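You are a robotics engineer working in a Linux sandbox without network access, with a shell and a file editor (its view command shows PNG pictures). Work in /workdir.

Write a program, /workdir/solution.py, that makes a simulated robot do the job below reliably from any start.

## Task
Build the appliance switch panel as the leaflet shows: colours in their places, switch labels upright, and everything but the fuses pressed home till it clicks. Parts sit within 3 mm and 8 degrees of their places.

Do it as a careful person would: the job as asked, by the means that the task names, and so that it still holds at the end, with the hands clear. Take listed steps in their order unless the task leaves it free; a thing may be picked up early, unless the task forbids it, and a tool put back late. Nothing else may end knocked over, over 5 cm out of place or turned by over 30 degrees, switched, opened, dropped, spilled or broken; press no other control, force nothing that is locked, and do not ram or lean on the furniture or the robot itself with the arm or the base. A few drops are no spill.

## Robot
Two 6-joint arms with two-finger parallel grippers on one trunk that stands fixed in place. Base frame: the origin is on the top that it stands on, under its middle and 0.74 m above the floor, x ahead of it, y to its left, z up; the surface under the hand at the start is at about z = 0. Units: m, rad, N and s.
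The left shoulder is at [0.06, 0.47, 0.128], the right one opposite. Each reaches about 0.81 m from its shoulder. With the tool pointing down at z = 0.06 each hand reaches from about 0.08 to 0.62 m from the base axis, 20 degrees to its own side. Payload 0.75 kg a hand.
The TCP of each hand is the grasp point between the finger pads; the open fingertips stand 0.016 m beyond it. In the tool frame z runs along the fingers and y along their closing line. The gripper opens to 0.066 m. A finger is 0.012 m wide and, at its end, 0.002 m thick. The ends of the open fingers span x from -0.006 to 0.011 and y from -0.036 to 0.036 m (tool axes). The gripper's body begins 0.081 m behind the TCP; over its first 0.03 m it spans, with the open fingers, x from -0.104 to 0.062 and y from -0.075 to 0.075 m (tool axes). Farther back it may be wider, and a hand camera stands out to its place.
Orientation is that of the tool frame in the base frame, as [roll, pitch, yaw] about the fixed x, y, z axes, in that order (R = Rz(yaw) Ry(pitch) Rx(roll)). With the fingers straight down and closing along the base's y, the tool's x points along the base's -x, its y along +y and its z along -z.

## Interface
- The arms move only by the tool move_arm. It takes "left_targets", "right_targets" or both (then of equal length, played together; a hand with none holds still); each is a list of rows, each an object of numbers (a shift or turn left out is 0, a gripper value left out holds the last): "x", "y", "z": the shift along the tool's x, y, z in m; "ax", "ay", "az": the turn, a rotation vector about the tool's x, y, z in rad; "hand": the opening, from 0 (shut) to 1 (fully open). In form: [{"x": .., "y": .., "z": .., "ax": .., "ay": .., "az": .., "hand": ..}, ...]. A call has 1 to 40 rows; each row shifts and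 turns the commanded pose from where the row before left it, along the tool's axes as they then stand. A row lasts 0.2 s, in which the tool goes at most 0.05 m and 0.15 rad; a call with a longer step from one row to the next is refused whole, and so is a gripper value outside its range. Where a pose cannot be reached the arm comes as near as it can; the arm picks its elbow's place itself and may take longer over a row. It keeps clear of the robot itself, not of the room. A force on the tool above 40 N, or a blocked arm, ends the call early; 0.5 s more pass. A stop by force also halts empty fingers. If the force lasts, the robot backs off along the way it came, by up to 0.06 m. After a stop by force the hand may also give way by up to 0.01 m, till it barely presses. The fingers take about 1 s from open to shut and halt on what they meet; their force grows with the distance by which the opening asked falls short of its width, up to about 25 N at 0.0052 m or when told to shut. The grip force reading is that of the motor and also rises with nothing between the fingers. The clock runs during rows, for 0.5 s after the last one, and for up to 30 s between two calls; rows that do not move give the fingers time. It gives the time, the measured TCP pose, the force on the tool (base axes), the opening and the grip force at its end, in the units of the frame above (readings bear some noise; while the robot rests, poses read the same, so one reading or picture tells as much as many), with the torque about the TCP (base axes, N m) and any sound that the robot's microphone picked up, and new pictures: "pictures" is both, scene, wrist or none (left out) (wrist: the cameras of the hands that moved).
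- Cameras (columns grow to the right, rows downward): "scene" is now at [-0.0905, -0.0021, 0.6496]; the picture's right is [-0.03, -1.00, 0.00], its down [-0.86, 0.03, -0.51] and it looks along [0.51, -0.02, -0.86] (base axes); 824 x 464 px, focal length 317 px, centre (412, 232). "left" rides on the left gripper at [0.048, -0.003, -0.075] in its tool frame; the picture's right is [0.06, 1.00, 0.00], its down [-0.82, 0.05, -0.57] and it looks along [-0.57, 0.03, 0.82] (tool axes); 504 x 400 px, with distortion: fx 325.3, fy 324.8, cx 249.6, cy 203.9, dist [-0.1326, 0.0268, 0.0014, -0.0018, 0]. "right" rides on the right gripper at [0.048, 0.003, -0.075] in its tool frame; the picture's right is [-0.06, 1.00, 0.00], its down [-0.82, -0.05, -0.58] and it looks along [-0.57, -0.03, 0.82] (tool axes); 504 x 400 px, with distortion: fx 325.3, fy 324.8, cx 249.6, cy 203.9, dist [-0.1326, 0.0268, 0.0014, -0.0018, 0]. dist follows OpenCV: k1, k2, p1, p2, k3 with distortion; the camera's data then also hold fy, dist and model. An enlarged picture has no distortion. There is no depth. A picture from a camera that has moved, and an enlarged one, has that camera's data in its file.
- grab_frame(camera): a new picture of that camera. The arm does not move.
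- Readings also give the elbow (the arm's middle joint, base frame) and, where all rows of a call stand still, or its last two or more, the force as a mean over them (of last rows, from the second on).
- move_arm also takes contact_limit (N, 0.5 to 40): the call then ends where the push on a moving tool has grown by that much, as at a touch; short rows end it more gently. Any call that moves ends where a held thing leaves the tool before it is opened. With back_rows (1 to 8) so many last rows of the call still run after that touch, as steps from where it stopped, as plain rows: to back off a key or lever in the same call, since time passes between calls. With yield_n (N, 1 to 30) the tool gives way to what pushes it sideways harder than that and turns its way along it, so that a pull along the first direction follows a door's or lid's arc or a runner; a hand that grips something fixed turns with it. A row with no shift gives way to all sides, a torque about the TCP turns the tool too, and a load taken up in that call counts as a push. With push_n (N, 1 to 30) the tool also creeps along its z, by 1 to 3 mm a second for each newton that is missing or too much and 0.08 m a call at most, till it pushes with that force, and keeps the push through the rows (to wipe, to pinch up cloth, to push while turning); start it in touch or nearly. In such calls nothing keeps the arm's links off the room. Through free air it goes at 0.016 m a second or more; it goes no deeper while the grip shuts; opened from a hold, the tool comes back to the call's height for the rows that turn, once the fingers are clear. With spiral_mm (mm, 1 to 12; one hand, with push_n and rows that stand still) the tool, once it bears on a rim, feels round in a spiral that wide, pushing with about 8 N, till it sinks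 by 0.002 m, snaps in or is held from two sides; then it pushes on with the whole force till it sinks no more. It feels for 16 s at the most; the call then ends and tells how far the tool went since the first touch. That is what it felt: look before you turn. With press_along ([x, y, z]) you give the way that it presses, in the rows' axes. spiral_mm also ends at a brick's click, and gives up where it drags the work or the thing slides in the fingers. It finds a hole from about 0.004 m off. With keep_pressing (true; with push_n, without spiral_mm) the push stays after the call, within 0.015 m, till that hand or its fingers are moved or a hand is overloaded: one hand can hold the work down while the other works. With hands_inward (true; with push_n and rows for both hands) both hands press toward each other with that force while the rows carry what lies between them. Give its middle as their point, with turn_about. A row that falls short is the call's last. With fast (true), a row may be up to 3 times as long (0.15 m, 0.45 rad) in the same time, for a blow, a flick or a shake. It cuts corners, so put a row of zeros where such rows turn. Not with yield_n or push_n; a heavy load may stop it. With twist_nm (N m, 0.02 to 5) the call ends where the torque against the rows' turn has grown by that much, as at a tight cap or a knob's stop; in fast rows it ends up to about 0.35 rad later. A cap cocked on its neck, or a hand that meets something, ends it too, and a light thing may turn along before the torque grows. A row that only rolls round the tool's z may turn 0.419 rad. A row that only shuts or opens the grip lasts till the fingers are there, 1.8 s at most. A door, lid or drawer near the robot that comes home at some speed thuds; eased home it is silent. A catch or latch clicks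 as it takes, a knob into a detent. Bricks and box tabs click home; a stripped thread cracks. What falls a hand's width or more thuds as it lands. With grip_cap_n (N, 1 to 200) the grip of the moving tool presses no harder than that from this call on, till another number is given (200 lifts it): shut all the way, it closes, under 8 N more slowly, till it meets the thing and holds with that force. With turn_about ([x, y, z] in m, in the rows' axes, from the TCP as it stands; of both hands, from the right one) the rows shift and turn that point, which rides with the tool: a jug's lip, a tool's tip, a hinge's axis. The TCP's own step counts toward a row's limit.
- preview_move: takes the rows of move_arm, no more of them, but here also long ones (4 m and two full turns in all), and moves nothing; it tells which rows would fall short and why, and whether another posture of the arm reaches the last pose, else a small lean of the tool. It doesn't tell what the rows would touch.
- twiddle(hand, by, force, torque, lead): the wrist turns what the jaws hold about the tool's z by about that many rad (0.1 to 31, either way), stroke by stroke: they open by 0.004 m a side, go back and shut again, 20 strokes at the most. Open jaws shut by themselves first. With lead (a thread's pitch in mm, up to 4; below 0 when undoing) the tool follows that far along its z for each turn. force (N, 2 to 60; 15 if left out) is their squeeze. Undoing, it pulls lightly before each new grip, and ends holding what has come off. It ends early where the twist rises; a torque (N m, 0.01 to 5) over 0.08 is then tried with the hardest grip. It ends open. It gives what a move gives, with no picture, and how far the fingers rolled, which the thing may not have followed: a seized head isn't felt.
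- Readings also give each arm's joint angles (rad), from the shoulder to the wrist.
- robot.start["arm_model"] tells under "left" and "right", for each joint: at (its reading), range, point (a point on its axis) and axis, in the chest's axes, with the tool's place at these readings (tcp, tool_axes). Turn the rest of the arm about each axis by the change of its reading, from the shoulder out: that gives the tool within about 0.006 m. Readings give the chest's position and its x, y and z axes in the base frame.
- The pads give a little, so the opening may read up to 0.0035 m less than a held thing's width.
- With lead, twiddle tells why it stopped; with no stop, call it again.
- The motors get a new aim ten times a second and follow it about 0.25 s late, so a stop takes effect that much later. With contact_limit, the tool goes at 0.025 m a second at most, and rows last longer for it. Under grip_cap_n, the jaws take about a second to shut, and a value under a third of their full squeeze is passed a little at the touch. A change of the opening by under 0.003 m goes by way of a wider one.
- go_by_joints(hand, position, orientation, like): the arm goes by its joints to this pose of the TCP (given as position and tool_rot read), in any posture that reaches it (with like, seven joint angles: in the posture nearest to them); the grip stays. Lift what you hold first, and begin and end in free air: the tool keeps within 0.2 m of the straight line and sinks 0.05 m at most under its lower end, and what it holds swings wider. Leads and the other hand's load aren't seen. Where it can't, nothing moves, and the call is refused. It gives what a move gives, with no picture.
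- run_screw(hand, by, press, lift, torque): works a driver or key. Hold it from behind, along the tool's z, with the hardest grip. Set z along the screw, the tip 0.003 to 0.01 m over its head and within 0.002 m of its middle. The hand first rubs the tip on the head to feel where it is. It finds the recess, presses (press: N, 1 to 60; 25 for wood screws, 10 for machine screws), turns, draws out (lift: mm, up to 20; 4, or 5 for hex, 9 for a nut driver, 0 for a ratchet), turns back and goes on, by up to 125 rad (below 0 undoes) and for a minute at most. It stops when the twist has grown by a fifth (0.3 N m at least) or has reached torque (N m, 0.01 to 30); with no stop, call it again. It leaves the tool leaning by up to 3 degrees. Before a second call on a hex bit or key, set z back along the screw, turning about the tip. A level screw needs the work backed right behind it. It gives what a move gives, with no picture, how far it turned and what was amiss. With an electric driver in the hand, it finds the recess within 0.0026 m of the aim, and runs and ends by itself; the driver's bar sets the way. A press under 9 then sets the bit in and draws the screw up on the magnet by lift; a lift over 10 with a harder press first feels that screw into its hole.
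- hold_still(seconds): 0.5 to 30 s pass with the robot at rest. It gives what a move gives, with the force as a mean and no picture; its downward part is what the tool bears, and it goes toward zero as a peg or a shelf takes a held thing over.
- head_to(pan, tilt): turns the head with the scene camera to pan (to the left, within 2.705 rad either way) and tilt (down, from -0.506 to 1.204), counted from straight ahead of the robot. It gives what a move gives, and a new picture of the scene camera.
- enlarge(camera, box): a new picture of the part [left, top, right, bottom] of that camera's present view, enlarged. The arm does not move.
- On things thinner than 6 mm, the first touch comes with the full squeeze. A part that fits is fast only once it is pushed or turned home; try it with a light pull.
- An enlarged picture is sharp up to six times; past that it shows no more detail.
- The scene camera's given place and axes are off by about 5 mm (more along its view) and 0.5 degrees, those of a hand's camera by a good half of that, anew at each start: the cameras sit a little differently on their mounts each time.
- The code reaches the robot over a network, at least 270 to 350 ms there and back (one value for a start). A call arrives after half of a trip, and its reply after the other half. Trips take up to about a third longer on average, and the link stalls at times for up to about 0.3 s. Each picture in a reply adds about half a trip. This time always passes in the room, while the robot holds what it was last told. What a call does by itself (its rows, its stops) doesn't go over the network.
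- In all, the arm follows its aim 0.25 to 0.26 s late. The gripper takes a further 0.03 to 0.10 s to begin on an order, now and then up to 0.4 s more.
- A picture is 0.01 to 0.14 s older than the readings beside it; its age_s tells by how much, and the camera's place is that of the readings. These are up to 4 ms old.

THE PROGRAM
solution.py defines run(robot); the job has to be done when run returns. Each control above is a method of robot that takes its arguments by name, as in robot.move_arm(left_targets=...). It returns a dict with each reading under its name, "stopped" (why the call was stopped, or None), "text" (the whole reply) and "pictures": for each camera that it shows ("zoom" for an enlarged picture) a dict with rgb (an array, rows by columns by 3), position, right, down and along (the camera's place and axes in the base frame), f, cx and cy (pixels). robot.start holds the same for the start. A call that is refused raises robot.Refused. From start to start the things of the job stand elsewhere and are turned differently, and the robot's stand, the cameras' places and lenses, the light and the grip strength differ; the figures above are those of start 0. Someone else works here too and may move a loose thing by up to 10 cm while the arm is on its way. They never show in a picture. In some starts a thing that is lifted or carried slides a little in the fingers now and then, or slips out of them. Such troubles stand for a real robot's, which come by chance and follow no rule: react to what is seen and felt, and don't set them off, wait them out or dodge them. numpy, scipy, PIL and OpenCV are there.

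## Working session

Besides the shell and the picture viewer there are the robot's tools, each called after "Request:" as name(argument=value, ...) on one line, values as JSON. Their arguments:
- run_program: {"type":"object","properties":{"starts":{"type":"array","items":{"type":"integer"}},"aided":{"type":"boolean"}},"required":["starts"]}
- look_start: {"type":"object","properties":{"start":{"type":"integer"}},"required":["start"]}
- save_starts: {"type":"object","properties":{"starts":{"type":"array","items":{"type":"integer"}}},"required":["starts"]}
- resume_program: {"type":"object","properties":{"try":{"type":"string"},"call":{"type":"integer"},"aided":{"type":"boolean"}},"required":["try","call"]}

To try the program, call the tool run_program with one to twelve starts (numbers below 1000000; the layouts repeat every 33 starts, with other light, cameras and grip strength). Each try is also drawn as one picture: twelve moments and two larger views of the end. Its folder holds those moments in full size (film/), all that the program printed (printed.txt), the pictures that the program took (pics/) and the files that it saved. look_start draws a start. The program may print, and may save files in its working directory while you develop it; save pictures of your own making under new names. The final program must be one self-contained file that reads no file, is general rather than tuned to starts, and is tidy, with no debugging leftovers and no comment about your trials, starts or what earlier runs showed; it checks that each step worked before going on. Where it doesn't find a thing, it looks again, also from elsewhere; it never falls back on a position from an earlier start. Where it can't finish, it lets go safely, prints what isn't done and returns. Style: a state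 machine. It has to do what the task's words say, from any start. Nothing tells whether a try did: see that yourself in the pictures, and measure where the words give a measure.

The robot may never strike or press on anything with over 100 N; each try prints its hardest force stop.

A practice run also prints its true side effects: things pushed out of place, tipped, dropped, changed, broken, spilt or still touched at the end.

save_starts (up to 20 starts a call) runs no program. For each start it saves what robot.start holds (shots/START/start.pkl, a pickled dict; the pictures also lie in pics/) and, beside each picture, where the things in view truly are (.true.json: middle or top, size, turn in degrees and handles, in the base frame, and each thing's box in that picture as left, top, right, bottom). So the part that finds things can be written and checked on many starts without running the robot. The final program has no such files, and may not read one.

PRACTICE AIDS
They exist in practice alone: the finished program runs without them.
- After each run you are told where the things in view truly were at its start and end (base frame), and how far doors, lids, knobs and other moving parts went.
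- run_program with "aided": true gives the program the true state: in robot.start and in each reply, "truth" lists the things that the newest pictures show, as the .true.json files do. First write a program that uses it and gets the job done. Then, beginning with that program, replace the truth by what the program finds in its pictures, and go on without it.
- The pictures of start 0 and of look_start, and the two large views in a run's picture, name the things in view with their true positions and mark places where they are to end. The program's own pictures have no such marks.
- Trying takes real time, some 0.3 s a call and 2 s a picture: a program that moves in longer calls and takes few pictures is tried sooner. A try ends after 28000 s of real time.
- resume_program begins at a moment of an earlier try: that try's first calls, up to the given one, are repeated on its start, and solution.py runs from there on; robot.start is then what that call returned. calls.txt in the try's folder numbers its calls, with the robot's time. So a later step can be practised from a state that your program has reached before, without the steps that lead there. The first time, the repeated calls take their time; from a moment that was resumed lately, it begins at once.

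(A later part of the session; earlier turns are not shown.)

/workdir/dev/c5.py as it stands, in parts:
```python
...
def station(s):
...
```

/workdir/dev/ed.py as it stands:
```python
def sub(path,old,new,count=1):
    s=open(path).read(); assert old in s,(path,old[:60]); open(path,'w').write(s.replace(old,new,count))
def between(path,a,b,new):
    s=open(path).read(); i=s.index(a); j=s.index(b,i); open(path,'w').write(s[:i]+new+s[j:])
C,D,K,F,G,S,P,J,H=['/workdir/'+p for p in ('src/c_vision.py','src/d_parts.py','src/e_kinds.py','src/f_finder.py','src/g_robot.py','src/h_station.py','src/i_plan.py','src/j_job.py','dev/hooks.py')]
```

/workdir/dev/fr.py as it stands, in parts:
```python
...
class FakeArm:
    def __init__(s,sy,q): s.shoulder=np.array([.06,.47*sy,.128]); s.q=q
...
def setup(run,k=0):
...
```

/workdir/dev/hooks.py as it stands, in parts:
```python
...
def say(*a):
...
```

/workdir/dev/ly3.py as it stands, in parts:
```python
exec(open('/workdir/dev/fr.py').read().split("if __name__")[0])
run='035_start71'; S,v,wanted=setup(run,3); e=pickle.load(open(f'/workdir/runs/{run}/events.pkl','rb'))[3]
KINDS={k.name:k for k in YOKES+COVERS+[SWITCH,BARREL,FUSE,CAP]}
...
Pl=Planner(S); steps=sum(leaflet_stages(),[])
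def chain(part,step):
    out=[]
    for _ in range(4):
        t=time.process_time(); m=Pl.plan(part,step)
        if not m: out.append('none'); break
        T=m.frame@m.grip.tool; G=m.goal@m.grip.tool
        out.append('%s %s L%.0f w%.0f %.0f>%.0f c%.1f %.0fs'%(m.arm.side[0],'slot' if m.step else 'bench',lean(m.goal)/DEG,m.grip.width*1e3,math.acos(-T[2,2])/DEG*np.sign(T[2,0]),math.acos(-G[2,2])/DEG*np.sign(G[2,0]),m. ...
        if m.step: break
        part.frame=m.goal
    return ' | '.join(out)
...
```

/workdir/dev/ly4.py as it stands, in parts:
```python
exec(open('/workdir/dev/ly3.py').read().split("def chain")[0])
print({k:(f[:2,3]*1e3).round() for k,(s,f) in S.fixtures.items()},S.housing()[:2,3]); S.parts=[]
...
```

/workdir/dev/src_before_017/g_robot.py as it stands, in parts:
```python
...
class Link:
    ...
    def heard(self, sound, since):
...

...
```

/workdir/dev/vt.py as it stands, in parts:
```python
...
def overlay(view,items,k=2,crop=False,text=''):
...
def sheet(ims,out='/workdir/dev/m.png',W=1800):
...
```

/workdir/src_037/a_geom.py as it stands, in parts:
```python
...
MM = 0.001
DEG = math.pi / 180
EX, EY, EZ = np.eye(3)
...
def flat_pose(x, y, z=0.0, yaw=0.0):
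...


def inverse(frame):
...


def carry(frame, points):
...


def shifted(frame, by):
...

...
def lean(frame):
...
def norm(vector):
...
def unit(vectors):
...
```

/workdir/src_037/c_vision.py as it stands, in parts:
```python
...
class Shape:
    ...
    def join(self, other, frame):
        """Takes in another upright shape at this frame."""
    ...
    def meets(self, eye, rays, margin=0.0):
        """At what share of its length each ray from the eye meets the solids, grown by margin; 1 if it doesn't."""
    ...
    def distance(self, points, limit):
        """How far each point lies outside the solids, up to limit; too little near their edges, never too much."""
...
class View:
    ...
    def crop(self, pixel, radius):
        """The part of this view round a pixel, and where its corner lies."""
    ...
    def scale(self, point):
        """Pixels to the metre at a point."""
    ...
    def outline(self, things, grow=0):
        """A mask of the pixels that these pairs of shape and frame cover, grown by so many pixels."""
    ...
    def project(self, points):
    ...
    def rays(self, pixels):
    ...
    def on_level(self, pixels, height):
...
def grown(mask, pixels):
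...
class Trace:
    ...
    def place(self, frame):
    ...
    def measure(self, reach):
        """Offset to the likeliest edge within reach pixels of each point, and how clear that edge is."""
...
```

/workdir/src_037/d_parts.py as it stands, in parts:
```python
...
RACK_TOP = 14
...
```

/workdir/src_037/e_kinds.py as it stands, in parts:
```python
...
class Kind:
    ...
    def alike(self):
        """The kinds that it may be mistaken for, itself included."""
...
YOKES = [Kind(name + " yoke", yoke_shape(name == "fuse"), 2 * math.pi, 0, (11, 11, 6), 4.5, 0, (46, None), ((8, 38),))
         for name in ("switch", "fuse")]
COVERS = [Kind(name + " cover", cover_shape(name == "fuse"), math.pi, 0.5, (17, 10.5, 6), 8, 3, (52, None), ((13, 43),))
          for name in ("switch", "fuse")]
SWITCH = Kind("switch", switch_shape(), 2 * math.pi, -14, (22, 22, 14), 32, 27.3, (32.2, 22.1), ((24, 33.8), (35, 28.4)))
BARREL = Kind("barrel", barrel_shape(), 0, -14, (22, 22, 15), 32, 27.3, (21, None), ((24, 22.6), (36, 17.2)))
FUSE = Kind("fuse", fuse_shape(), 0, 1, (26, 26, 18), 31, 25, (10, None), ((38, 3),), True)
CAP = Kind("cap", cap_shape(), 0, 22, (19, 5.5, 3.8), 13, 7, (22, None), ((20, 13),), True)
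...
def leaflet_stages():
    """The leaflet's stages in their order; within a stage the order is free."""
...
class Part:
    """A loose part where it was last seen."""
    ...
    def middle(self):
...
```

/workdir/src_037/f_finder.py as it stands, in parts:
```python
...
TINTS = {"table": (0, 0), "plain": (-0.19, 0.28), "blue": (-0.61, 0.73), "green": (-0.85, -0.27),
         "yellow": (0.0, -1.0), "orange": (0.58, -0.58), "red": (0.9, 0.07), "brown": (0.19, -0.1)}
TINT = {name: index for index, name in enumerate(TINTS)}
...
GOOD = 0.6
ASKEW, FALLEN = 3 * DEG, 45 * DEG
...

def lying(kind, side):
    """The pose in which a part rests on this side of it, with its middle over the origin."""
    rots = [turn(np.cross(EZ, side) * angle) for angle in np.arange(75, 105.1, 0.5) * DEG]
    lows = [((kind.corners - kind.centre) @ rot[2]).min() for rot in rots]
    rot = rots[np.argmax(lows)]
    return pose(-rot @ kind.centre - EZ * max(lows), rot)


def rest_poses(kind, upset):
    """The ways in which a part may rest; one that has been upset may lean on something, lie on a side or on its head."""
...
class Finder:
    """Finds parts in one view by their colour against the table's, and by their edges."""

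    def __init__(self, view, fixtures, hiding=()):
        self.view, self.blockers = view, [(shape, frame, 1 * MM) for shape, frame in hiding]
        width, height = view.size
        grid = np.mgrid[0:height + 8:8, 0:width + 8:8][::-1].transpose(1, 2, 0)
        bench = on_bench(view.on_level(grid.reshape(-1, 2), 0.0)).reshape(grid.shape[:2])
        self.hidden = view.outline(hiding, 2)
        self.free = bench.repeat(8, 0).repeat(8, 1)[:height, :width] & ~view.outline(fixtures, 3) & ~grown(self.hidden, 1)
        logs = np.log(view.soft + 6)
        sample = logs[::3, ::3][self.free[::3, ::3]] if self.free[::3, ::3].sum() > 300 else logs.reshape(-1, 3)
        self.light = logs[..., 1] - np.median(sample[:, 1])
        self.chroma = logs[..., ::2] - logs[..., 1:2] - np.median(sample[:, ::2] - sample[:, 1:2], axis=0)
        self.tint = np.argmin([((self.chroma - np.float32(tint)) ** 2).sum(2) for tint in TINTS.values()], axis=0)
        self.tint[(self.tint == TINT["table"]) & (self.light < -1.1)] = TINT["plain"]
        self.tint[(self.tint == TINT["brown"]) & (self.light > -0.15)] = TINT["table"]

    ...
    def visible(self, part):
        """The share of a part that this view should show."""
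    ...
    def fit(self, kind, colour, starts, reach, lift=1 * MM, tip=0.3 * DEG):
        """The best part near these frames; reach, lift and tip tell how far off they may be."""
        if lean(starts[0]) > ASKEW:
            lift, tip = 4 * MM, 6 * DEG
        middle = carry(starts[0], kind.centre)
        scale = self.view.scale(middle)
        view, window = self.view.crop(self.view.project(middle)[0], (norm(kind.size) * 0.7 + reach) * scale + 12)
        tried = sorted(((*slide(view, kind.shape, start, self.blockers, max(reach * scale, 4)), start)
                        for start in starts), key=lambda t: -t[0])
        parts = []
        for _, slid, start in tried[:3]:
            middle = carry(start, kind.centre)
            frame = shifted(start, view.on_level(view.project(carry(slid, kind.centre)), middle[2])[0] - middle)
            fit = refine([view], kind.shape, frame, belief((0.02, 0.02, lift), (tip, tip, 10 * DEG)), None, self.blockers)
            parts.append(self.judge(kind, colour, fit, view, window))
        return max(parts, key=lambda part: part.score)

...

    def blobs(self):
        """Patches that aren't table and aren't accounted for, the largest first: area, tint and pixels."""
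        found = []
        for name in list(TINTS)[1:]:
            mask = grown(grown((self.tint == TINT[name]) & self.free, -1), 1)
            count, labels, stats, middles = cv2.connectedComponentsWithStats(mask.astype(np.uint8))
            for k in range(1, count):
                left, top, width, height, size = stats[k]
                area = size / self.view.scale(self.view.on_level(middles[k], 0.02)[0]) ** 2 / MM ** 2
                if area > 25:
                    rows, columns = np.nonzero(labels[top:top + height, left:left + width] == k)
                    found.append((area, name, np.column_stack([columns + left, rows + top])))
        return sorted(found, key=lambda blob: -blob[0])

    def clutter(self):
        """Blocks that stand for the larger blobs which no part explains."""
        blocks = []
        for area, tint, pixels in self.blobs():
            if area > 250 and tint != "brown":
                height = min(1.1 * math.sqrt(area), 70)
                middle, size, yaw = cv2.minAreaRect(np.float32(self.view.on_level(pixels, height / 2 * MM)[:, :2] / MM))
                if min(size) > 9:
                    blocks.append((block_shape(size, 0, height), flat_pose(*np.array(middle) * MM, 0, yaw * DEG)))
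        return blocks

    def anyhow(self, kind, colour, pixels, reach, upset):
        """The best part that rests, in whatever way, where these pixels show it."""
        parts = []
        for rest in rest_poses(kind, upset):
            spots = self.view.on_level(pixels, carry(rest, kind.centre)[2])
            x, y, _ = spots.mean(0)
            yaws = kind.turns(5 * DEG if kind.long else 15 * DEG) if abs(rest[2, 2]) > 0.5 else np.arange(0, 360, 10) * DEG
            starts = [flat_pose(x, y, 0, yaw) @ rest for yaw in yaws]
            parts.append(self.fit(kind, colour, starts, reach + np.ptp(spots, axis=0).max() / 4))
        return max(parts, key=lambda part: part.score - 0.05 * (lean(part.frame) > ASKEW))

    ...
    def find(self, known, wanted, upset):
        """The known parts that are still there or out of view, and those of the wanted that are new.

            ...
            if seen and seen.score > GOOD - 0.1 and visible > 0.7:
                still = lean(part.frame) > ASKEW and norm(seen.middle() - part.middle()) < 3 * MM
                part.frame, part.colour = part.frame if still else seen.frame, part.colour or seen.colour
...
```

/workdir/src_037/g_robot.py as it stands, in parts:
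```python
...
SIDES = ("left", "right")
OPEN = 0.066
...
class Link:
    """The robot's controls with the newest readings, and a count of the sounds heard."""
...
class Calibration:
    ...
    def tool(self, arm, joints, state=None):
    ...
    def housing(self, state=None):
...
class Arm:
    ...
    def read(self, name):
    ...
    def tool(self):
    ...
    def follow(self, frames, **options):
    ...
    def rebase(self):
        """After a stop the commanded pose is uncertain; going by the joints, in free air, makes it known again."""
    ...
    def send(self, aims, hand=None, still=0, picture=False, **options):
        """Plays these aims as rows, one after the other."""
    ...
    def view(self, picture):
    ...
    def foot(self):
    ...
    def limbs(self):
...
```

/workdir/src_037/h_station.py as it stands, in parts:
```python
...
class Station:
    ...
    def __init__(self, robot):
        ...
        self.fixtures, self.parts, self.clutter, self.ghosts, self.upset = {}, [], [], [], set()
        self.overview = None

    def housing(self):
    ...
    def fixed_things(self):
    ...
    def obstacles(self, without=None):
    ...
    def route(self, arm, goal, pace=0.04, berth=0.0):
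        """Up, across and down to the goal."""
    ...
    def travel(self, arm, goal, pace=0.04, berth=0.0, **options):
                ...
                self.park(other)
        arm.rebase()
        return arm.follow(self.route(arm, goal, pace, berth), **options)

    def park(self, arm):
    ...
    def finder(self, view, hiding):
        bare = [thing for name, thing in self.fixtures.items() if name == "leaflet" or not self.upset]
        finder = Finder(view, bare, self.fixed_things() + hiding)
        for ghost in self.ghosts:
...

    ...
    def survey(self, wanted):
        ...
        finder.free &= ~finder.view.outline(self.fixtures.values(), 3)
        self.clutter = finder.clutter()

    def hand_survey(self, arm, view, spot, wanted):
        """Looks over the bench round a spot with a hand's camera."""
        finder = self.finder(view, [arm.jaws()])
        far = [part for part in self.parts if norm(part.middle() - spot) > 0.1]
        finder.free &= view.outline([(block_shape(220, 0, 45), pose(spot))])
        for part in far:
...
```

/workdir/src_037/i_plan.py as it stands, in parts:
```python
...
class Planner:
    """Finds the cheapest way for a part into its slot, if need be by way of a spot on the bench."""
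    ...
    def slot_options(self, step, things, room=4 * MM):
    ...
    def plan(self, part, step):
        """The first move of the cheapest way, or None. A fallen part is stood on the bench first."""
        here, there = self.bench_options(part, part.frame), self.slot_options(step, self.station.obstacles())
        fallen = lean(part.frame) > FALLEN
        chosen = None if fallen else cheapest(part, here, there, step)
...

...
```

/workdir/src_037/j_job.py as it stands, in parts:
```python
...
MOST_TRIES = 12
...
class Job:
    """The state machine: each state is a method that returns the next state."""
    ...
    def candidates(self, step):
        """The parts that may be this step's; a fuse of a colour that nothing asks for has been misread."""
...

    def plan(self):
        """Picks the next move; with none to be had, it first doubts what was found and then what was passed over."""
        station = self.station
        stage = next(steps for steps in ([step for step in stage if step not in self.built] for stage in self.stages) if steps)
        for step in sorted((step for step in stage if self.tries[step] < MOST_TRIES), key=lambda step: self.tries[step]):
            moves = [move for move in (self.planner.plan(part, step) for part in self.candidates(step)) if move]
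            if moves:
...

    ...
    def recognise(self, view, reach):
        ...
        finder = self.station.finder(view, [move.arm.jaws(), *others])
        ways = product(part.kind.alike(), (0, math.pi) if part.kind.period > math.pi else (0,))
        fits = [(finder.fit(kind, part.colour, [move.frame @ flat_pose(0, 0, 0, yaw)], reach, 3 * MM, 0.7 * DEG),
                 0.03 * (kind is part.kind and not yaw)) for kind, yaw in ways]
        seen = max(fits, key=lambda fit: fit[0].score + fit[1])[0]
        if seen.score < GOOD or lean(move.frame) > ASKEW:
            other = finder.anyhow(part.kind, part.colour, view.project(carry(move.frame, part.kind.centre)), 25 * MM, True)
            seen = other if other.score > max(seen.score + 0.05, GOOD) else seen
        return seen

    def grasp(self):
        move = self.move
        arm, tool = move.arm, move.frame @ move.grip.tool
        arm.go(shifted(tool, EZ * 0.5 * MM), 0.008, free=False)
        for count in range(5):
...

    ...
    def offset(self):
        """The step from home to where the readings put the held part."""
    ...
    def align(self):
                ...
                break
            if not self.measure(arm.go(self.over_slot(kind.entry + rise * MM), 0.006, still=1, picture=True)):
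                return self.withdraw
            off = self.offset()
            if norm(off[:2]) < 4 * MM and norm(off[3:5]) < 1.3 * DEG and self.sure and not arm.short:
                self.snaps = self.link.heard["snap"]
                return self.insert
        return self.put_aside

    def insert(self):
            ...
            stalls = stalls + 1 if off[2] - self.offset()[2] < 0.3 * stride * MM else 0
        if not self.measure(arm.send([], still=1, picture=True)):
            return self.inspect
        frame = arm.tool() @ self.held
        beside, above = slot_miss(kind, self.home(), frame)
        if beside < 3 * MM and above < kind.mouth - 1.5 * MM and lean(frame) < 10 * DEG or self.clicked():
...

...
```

```bash
cd /workdir && cat > /tmp/e1.py <<'EOF'
exec(open('/workdir/dev/ed.py').read())
sub(F,'''def lying(kind, side):''','''def perched(kind, frame):
    """Whether a part at this frame rests on the housing."""
    return carry(frame, kind.corners)[:, 2].min() > 2 * RACK_TOP * MM


def astray(kind, frame):
    """Whether a part at this frame has been upset, so that its lean and its height are in doubt."""
    return lean(frame) > ASKEW or perched(kind, frame)


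def lying(kind, side):''')
sub(F,'''    def __init__(self, view, fixtures, hiding=()):
        self.view, self.blockers = view, [(shape, frame, 1 * MM) for shape, frame in hiding]
''','''    def __init__(self, view, panel, fixtures, hiding):
        self.view, self.panel, self.blockers = view, panel, [(shape, frame, 1 * MM) for shape, frame in hiding]
''')
sub(F,'''        if lean(starts[0]) > ASKEW:
            lift, tip = 4 * MM, 6 * DEG
''','''        if astray(kind, starts[0]):
            lift, tip = 4 * MM, (10 if perched(kind, starts[0]) else 6) * DEG
''')
between(F,'    def blobs(self):','    def clutter(self):','''    def patches(self, mask):
        """The area in square mm and the pixels of each larger patch of a mask."""
        count, labels, stats, middles = cv2.connectedComponentsWithStats(grown(grown(mask, -1), 1).astype(np.uint8))
        for k in range(1, count):
            left, top, width, height, size = stats[k]
            area = size / self.view.scale(self.view.on_level(middles[k], 0.02)[0]) ** 2 / MM ** 2
            if area > 25:
                rows, columns = np.nonzero(labels[top:top + height, left:left + width] == k)
                yield area, np.column_stack([columns + left, rows + top])

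    def blobs(self):
        """Patches that aren't table and aren't accounted for, the largest first: area, tint and pixels."""
        return sorted(((area, name, pixels) for name in list(TINTS)[1:]
                       for area, pixels in self.patches((self.tint == TINT[name]) & self.free)), key=lambda blob: -blob[0])

''')
between(F,'    def anyhow(self','            x, y, _ = spots.mean(0)','''    def ground(self, pixel, height):
        """How high the panel is under something that shows at this pixel, and whose middle lies that height above it."""
        (shape, frame), foot, ray = self.panel, self.view.eye - EZ * height, self.view.rays(pixel)
        return max(foot[2] + ray[0, 2] * shape.meets(carry(inverse(frame), foot), ray @ frame[:3, :3])[0], 0)

    def anyhow(self, kind, colour, pixels, reach, upset, on_panel=False):
        """The best part that rests, in whatever way, where these pixels show it."""
        parts = []
        for rest in rest_poses(kind, upset):
            rest = shifted(rest, EZ * self.ground(pixels.mean(0), carry(rest, kind.centre)[2])) if on_panel else rest
            spots = self.view.on_level(pixels, carry(rest, kind.centre)[2])
''')
sub(F,"still = lean(part.frame) > ASKEW and","still = astray(part.kind, part.frame) and")
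open(F,'a').write('''
    def settle(self, part):
        """Slides a part along the line of sight to the lowest place where it shows and is clear of the panel."""
        (shape, frame), sight = self.panel, part.middle() - self.view.eye
        for level in np.arange(0, 0.11, 2 * MM):
            drop = level - carry(part.frame, part.kind.corners)[:, 2].min()
            slid = Part(part.kind, part.colour, shifted(part.frame, sight * drop / sight[2]), part.score)
            points = carry(inverse(frame) @ slid.frame, part.kind.shape.rows[:, :3])
            if shape.distance(points, 1 * MM).min() > -2 * MM and self.visible(slid) > 0.4:
                return slid
        return part

    def find_perched(self, earlier, known, wanted):
        """The wanted parts that have come to lie on the panel since an earlier view from the same place."""
        change = cv2.GaussianBlur(np.log((self.view.soft + 6) / (earlier.soft + 6)), (0, 0), 1.0)
        change = (np.abs(change).max(2) > 0.2) & ~self.view.outline([(part.kind.shape, part.frame) for part in known], 3)
        self.tint[~grown(change, 2)] = TINT["table"]
        over, parts = self.view.outline([self.panel]), []
        for area, pixels in sorted(self.patches(change), key=lambda patch: -patch[0]):
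            if area > 100 and over[pixels[:, 1], pixels[:, 0]].any() and wanted:
                part, colour = max(((self.anyhow(kind, colour, pixels, 8 * MM, True, True), colour) for kind, colour in wanted),
                                   key=lambda option: option[0].score)
                if part.score > GOOD - 0.2:
                    part.colour, wanted = colour, wanted - Counter([(part.kind, colour)])
                    parts.append(self.settle(part))
        return parts
''')
sub(S,"        self.overview = None\n","        self.overview = self.earlier = self.earlier_panel = None\n")
sub(S,"Finder(view, bare, self.fixed_things() + hiding)","Finder(view, (self.panel, self.housing()), bare, self.fixed_things() + hiding)")
sub(S,'''        self.clutter = finder.clutter()
''','''        self.clutter = finder.clutter()
        missing = wanted - Counter((part.kind, part.colour) for part in self.parts)
        if self.earlier_panel is not self.panel:
            self.earlier, self.earlier_panel = finder.view, self.panel
        elif missing:
            self.parts += finder.find_perched(self.earlier, self.parts, missing)
''')
sub(P,"self.slot_options(step, self.station.obstacles())\n","self.slot_options(step, self.station.obstacles(part))\n")
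sub(J,'''        for step in sorted((step for step in stage if self.tries[step] < MOST_TRIES), key=lambda step: self.tries[step]):
''','''        for step in sorted((step for step in stage if self.tries[step] < MOST_TRIES), key=self.rank):
''')
sub(J,'''    def plan(self):
''','''    def rank(self, step):
        """A part that has fallen on the panel comes first, then those that have been tried least."""
        return not any(perched(part.kind, part.frame) for part in self.candidates(step)), self.tries[step]

    def plan(self):
''')
between(J,"        ways = product(part.kind.alike()","    def grasp(self):",'''        ways = product(part.kind.alike(), (0, math.pi) if part.kind.period > math.pi else (0,))
        on_panel, sight = perched(part.kind, move.frame), unit(part.middle() - self.station.earlier.eye)
        frames = [shifted(move.frame, sight * depth * MM) for depth in (range(-12, 29, 4) if on_panel else (0,))]
        fits = [(finder.fit(kind, part.colour, [frame @ flat_pose(0, 0, 0, yaw) for frame in frames], reach, 3 * MM, 0.7 * DEG),
                 0.03 * (kind is part.kind and not yaw)) for kind, yaw in ways]
        seen = max(fits, key=lambda fit: fit[0].score + fit[1])[0]
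        if seen.score < GOOD or astray(part.kind, move.frame):
            pixel = view.project(carry(move.frame, part.kind.centre))
            other = finder.anyhow(part.kind, part.colour, pixel, 25 * MM, True, on_panel)
            seen = other if other.score > max(seen.score + 0.05, GOOD) else seen
        return seen

''')
sub(J,'''        arm.rebase()
        for rise in (10, 8, 7):''','''        arm.rebase()
        self.snaps = self.link.heard["snap"]
        for rise in (10, 8, 7):''')
sub(J,'''still=1, picture=True)):
                return self.withdraw
            off = self.offset()
            if norm(off[:2]) < 4 * MM and norm(off[3:5]) < 1.3 * DEG and self.sure and not arm.short:
                self.snaps = self.link.heard["snap"]
''','''still=1, picture=True)):
                self.presses = 1
                return self.inspect
            off = self.offset()
            if norm(off[:2]) < 4 * MM and norm(off[3:5]) < 1.3 * DEG and self.sure and not arm.short:
''')
sub(J,'''        if not self.measure(arm.send([], still=1, picture=True)):
            return self.inspect
''','''        if not self.measure(arm.send([], still=1, picture=True)):
            self.presses = 0
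            return self.inspect
''')
EOF
python3 /tmp/e1.py
cat > dev/pe.py <<'EOF'
exec(open('/workdir/dev/fr.py').read().split("if __name__")[0])
KINDS={k.name:k for k in YOKES+COVERS+[SWITCH,BARREL,FUSE,CAP]}
exec(open('/workdir/dev/ly3.py').read().split("def chain")[1].split("def job")[0].join(['def chain','']))
run='037_start165'; _,v0,_=setup(run,4); S,v,wanted=setup(run,5); e=pickle.load(open(f'/workdir/runs/{run}/events.pkl','rb'))[5]
known=[Part(KINDS[n],c,f) for n,c,f in e['known']]
for a,s in zip(S.arms,SIDES): a.side=s
F=S.finder(v,S.arms[0].limbs()+S.arms[1].limbs()); S.parts=F.find(known,wanted,S.upset); miss=wanted-Counter((p.kind,p.colour) for p in S.parts); print([(k.name,c) for k,c in miss])
t=time.process_time(); ps=F.find_perched(v0,S.parts,miss); print(time.process_time()-t,[(p.colour,p.kind.name,p.score,p.middle().round(3),lean(p.frame)/DEG,carry(p.frame,p.kind.corners)[:,2].min()) for p in ps])
p=ps[0]; c,_=v.crop(v.project(p.middle())[0],70); sheet([overlay(c,[(p.kind.shape,p.frame,F.blockers)],5)])
S.parts+=ps; Pl=Planner(S); print(chain(p,next(s for s in sum(leaflet_stages(),[]) if s.kind is p.kind and s.colour==p.colour)))
EOF
python3 dev/pe.py
```

```text
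[('switch', 'green')]
7.634710874 [('green', 'switch', np.float64(0.761398916332546), array([ 0.351, -0.013,  0.069]), 92.04540847706473, np.float64(0.05))]
l bench L84 w32 -35>-37 c13.9 3s | r bench L0 w32 38>-45 c6.5 0s | r slot L0 w32 -5>-5 c0.1 0s
```

View /workdir/dev/m.png

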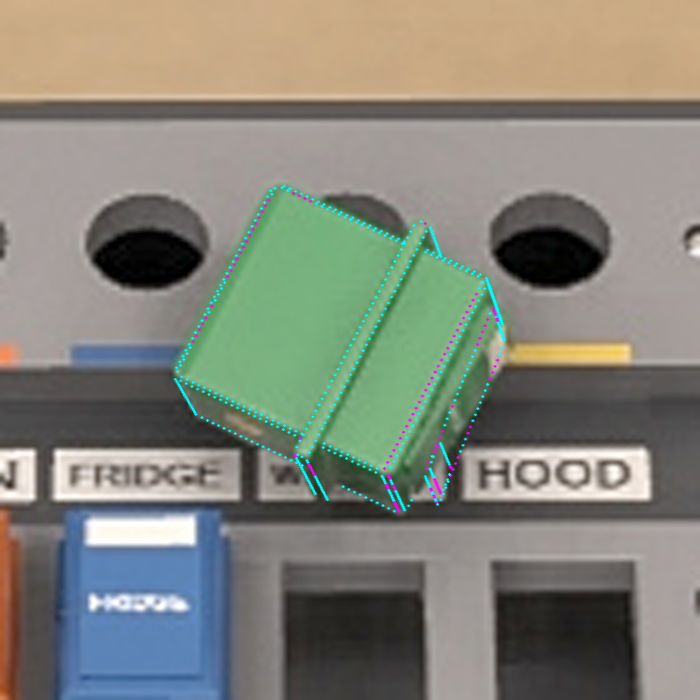

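```bash
cd /workdir && cat > dev/drop2.py <<'EOF'
class _Late(BaseException): pass
_c2=Link.call
def _tcall(self,control,**kw):
    if self.reading['time']>1300: raise _Late()
    return _c2(self,control,**kw)
Link.call=_tcall
_init=Job.__init__
_D=dict(dropped=set(),drop=set())
def _hinit(self,robot):
    _init(self,robot); seed=int(np.asarray(robot.start['pictures']['scene']['rgb']).sum())%9973; rng=_D['rng']=np.random.default_rng(seed)
    Y,Sw,B,Cv,Fu,Cp=self.stages; Cp=sorted(Cp,key=lambda s:-s.y); a,b,c,d=rng.permutation(4); v=seed%5
    keep,drop=[(Y+[Sw[a]],[Sw[b],Sw[c],Sw[d]]),(Y+[Sw[a],Sw[b]],[B[a],B[b],B[c]]),(Y+[B[a],B[b],Cv[1]],[Fu[a],Cp[a],Fu[b]]),(Y+[B[a],B[b],Cv[1]],[Cp[a],Fu[b],Cp[b]]),([Y[0]],[Y[1],B[a],Cv[1],Sw[a]])][v]
    _D['drop']=set(drop); order=keep+drop; say('## variant',v,[str(s) for s in drop])
    self.stages=[[s] for s in order]+[[s for s in sum(self.stages,[]) if s not in order]]; _D['order']=order
Job.__init__=_hinit
_grasp=Job.grasp
def grasp(self):
    step=self.move.step; nxt=_grasp(self)
    if step in _D['dropped'] and nxt!=self.withdraw: say('## REGRIPPED',step,'t %.0f'%self.link.reading['time'])
    if step not in _D['drop'] or step in _D['dropped'] or nxt==self.withdraw: return nxt
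    _D['dropped'].add(step); m=self.move; arm=m.arm; S=self.station
    R=S.route(arm,shifted(m.goal,EZ*(step.kind.entry+0.018))@inverse(self.held),0.015,step.kind.berth); H=S.housing()[:2,3]
    ok=[i for i,f in enumerate(R) if (np.abs((f@self.held)[:2,3]-H)<(.06,.075)).all() and f[2,3]>0.14] or [len(R)-1]
    i=_D['rng'].choice(ok); arm.follow(R[:i+1][::-1][::2][::-1],still=1); at=(arm.tool()@self.held)[:3,3]-np.r_[H,0]; arm.send([],hand=OPEN,still=5)
    say('## DROPPED',step,(at*1e3).round(),'t %.0f'%self.link.reading['time']); return self.withdraw
Job.grasp=grasp
_search=Job.search
def search_(self):
    if self.searched>=1:
        k=next(i for i,s in enumerate(self.stages) if s[0] not in self.built)
        say('## FAILED',self.stages[k][0],'t %.0f'%self.link.reading['time']); self.stages.pop(k); self.searched=1; return self.survey
    return _search(self)
Job.search=search_
_sv=Job.survey
def survey(self):
    if all(s in self.built for s in sum(self.stages[:-1],[])): raise _Late()
    n=_sv(self); A=[(p.kind.name,p.colour,round(lean(p.frame)/DEG),'%.2f'%p.score,(p.middle()*1e3).round().tolist()) for p in self.station.parts if astray(p.kind,p.frame)]
    if A: say('   ## astray',A)
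    return n
Job.survey=survey
_run0=run
def run(robot):
    try: _run0(robot)
    except _Late: print('DEV end'); say('## time limit')
EOF
grep -n "def follow" -A28 src/g_robot.py; grep -n "def glide" -A22 src/g_robot.py; python3 dev/build.py dev/drop2.py; cat dev/mock.py | head -40
```

```text
202:    def follow(self, frames, **options):
203-        path = [self.joints()]
204-        for frame in frames:
205-            path.append(self.readings_for(frame, path[-1][5]))
206-        return self.steer(path[1:], **options)
207-
208-    def steer(self, path, free=True, **options):
209-        """Moves through joint readings; only in free air does the miss at the end tell about friction."""
210-        before = anchor = self.joints()
211-        lag = before - self.aim_joints()
212-        way, aims = np.zeros(6), []
213-        for k, joints in enumerate(path):
214-            ahead = path[min(k + 1, len(path) - 1)] - anchor
215-            moving = np.abs(ahead) > 1 * MM
216-            way, anchor = np.where(moving, np.sign(ahead), way), np.where(moving, joints, anchor)
217-            aim = joints - np.where(way, self.friction.lag(weight_torques(self.shoulder, joints), way), lag)
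218-            aims.append(links(self.shoulder, aim)[0])
219-        view = self.send(aims, **options)
220-        if free and self.exact:
221-            self.friction.learn(self.joints() - path[-1], way, norm(path[-1] - before))
222-        return view
223-
224-    def creep(self, point, shift, twist=0.0, rub=0.0, **options):
225-        """Shifts a point a little: up or down by the whole arm, sideways by the wrist, which has the least friction.
226-
227-        With rub, the point goes round a spiral of that radius on its way."""
228-        joints = self.joints()
229-        slopes = jacobian(self.shoulder, joints + self.calibration.bend(self, joints), point)
230-        ways = np.column_stack([np.linalg.solve(slopes, np.eye(6)[2]), np.eye(6)[:, 3:]])
177:    def glide(self, start, end, pace, around=False):
178-        """Frames that ease from start to end: straight, or round the shoulder with the wrist's roll kept in range."""
179-        ends = [start, end]
180-        offsets = [frame[:3, 3] - self.shoulder for frame in ends]
181-        polar = np.array([(math.atan2(y, x), math.hypot(x, y), z) for x, y, z in offsets])
182-        yaws = [bearing + wrap(tool_heading(frame) - bearing) for frame, bearing in zip(ends, polar[:, 0])]
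183-        if not around:
184-            yaws[1] = yaws[0] + wrap(yaws[1] - yaws[0])
185-        rests = [turn(-EZ * yaw) @ frame[:3, :3] for frame, yaw in zip(ends, yaws)]
186-        swing = turn_vector(rests[1] @ rests[0].T)
187-        length = norm(offsets[1] - offsets[0]) * (1.3 if around else 1.0)
188-        count = math.ceil(1.7 * max(length / pace, (abs(yaws[1] - yaws[0]) + norm(swing)) / 0.14)) + 1
189-        frames = []
190-        for share in np.arange(1, count + 1) / count:
191-            share -= 0.7 * math.sin(2 * math.pi * share) / (2 * math.pi)
192-            bearing, radius, height = polar[0] + share * (polar[1] - polar[0])
193-            offset = np.array([radius * math.cos(bearing), radius * math.sin(bearing), height]) if around else (
194-                offsets[0] + share * (offsets[1] - offsets[0]))
195-            rot = turn(EZ * (yaws[0] + share * (yaws[1] - yaws[0]))) @ turn(swing * share) @ rests[0]
196-            frames.append(pose(self.shoulder + offset, rot))
197-        return frames
198-
199-    def go(self, tool, pace=0.03, **options):
2651 lines
# kinematic stand-in for the robot, to catch slips in code paths offline
import os,sys,pickle,copy
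os.chdir('/tmp'); exec(open('/workdir/solution.py').read())
class Mock:
    class Refused(Exception): pass
    def __init__(s,k):
        s.start=pickle.load(open(f'/workdir/shots/{k}/start.pkl','rb')); s.r=dict(s.start); s.n=0; s.say=[]
        s.T={a:pose(s.r[a+'_position'],Rotation.from_euler('xyz',s.r[a+'_tool_rot']).as_matrix()) for a in SIDES}
    def reply(s,pics=()):
        r=dict(s.r,text='',stopped=None,pictures={c:dict(s.start['pictures'][c if c!='zoom' else 'scene']) for c in pics}); s.n+=1
        if s.say: r['heard']=s.say.pop(0)
        for a,T in s.T.items(): r[a+'_position']=T[:3,3].tolist(); r[a+'_tool_rot']=Rotation.from_matrix(T[:3,:3]).as_euler('xyz').tolist()
        return r
    def move_arm(s,left_targets=None,right_targets=None,pictures='none',**k):
        m=[]
        for a,rows in (('left',left_targets),('right',right_targets)):
            for w in rows or ():
                s.T[a]=s.T[a]@pose([w.get(c,0) for c in 'xyz'],turn([w.get('a'+c,0) for c in 'xyz']))
                if 'hand' in w: s.r[a+'_grip_width']=max(w['hand']*.066,s.width)
            if rows: m.append(a)
        return s.reply(m if pictures=='wrist' else ())
    width=0.0
    def go_by_joints(s,hand,position,orientation,like): s.T[hand]=pose(position,Rotation.from_euler('xyz',orientation).as_matrix()); return s.reply()
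    def hold_still(s,**k): return s.reply()
    def preview_move(s,**k): return dict(text='')
    def grab_frame(s,camera): return s.reply([camera])
    def enlarge(s,camera,box): return s.reply(['zoom'])
    def head_to(s,**k): return s.reply(['scene'])
if __name__=='__main__':
    for upto in (2,6,10,12,20):
        J=Job(Mock(0)); _Dev.job=J; S=J.station; S.calibration.state[36:38]=(.33,-.05)
        J.built=sum(J.stages,[])[:upto]; S.panel=panel_shape(J.built); J.link.heard['snap']=sum(s.kind is not FUSE for s in J.built)-1
        J.move=J.planner.revisit(J.built[-1],J.built); st=J.audit; names=[]
        while st!=J.survey:
            if st.__name__ in('loosen','press'): names.append(st.__name__[0]+':'+J.move.step.kind.name.split()[-1][:3]+'%d/%d'%(J.move.step.x,J.move.step.y))
            st=st()
        print(upto,J.doubts,' '.join(names))
```

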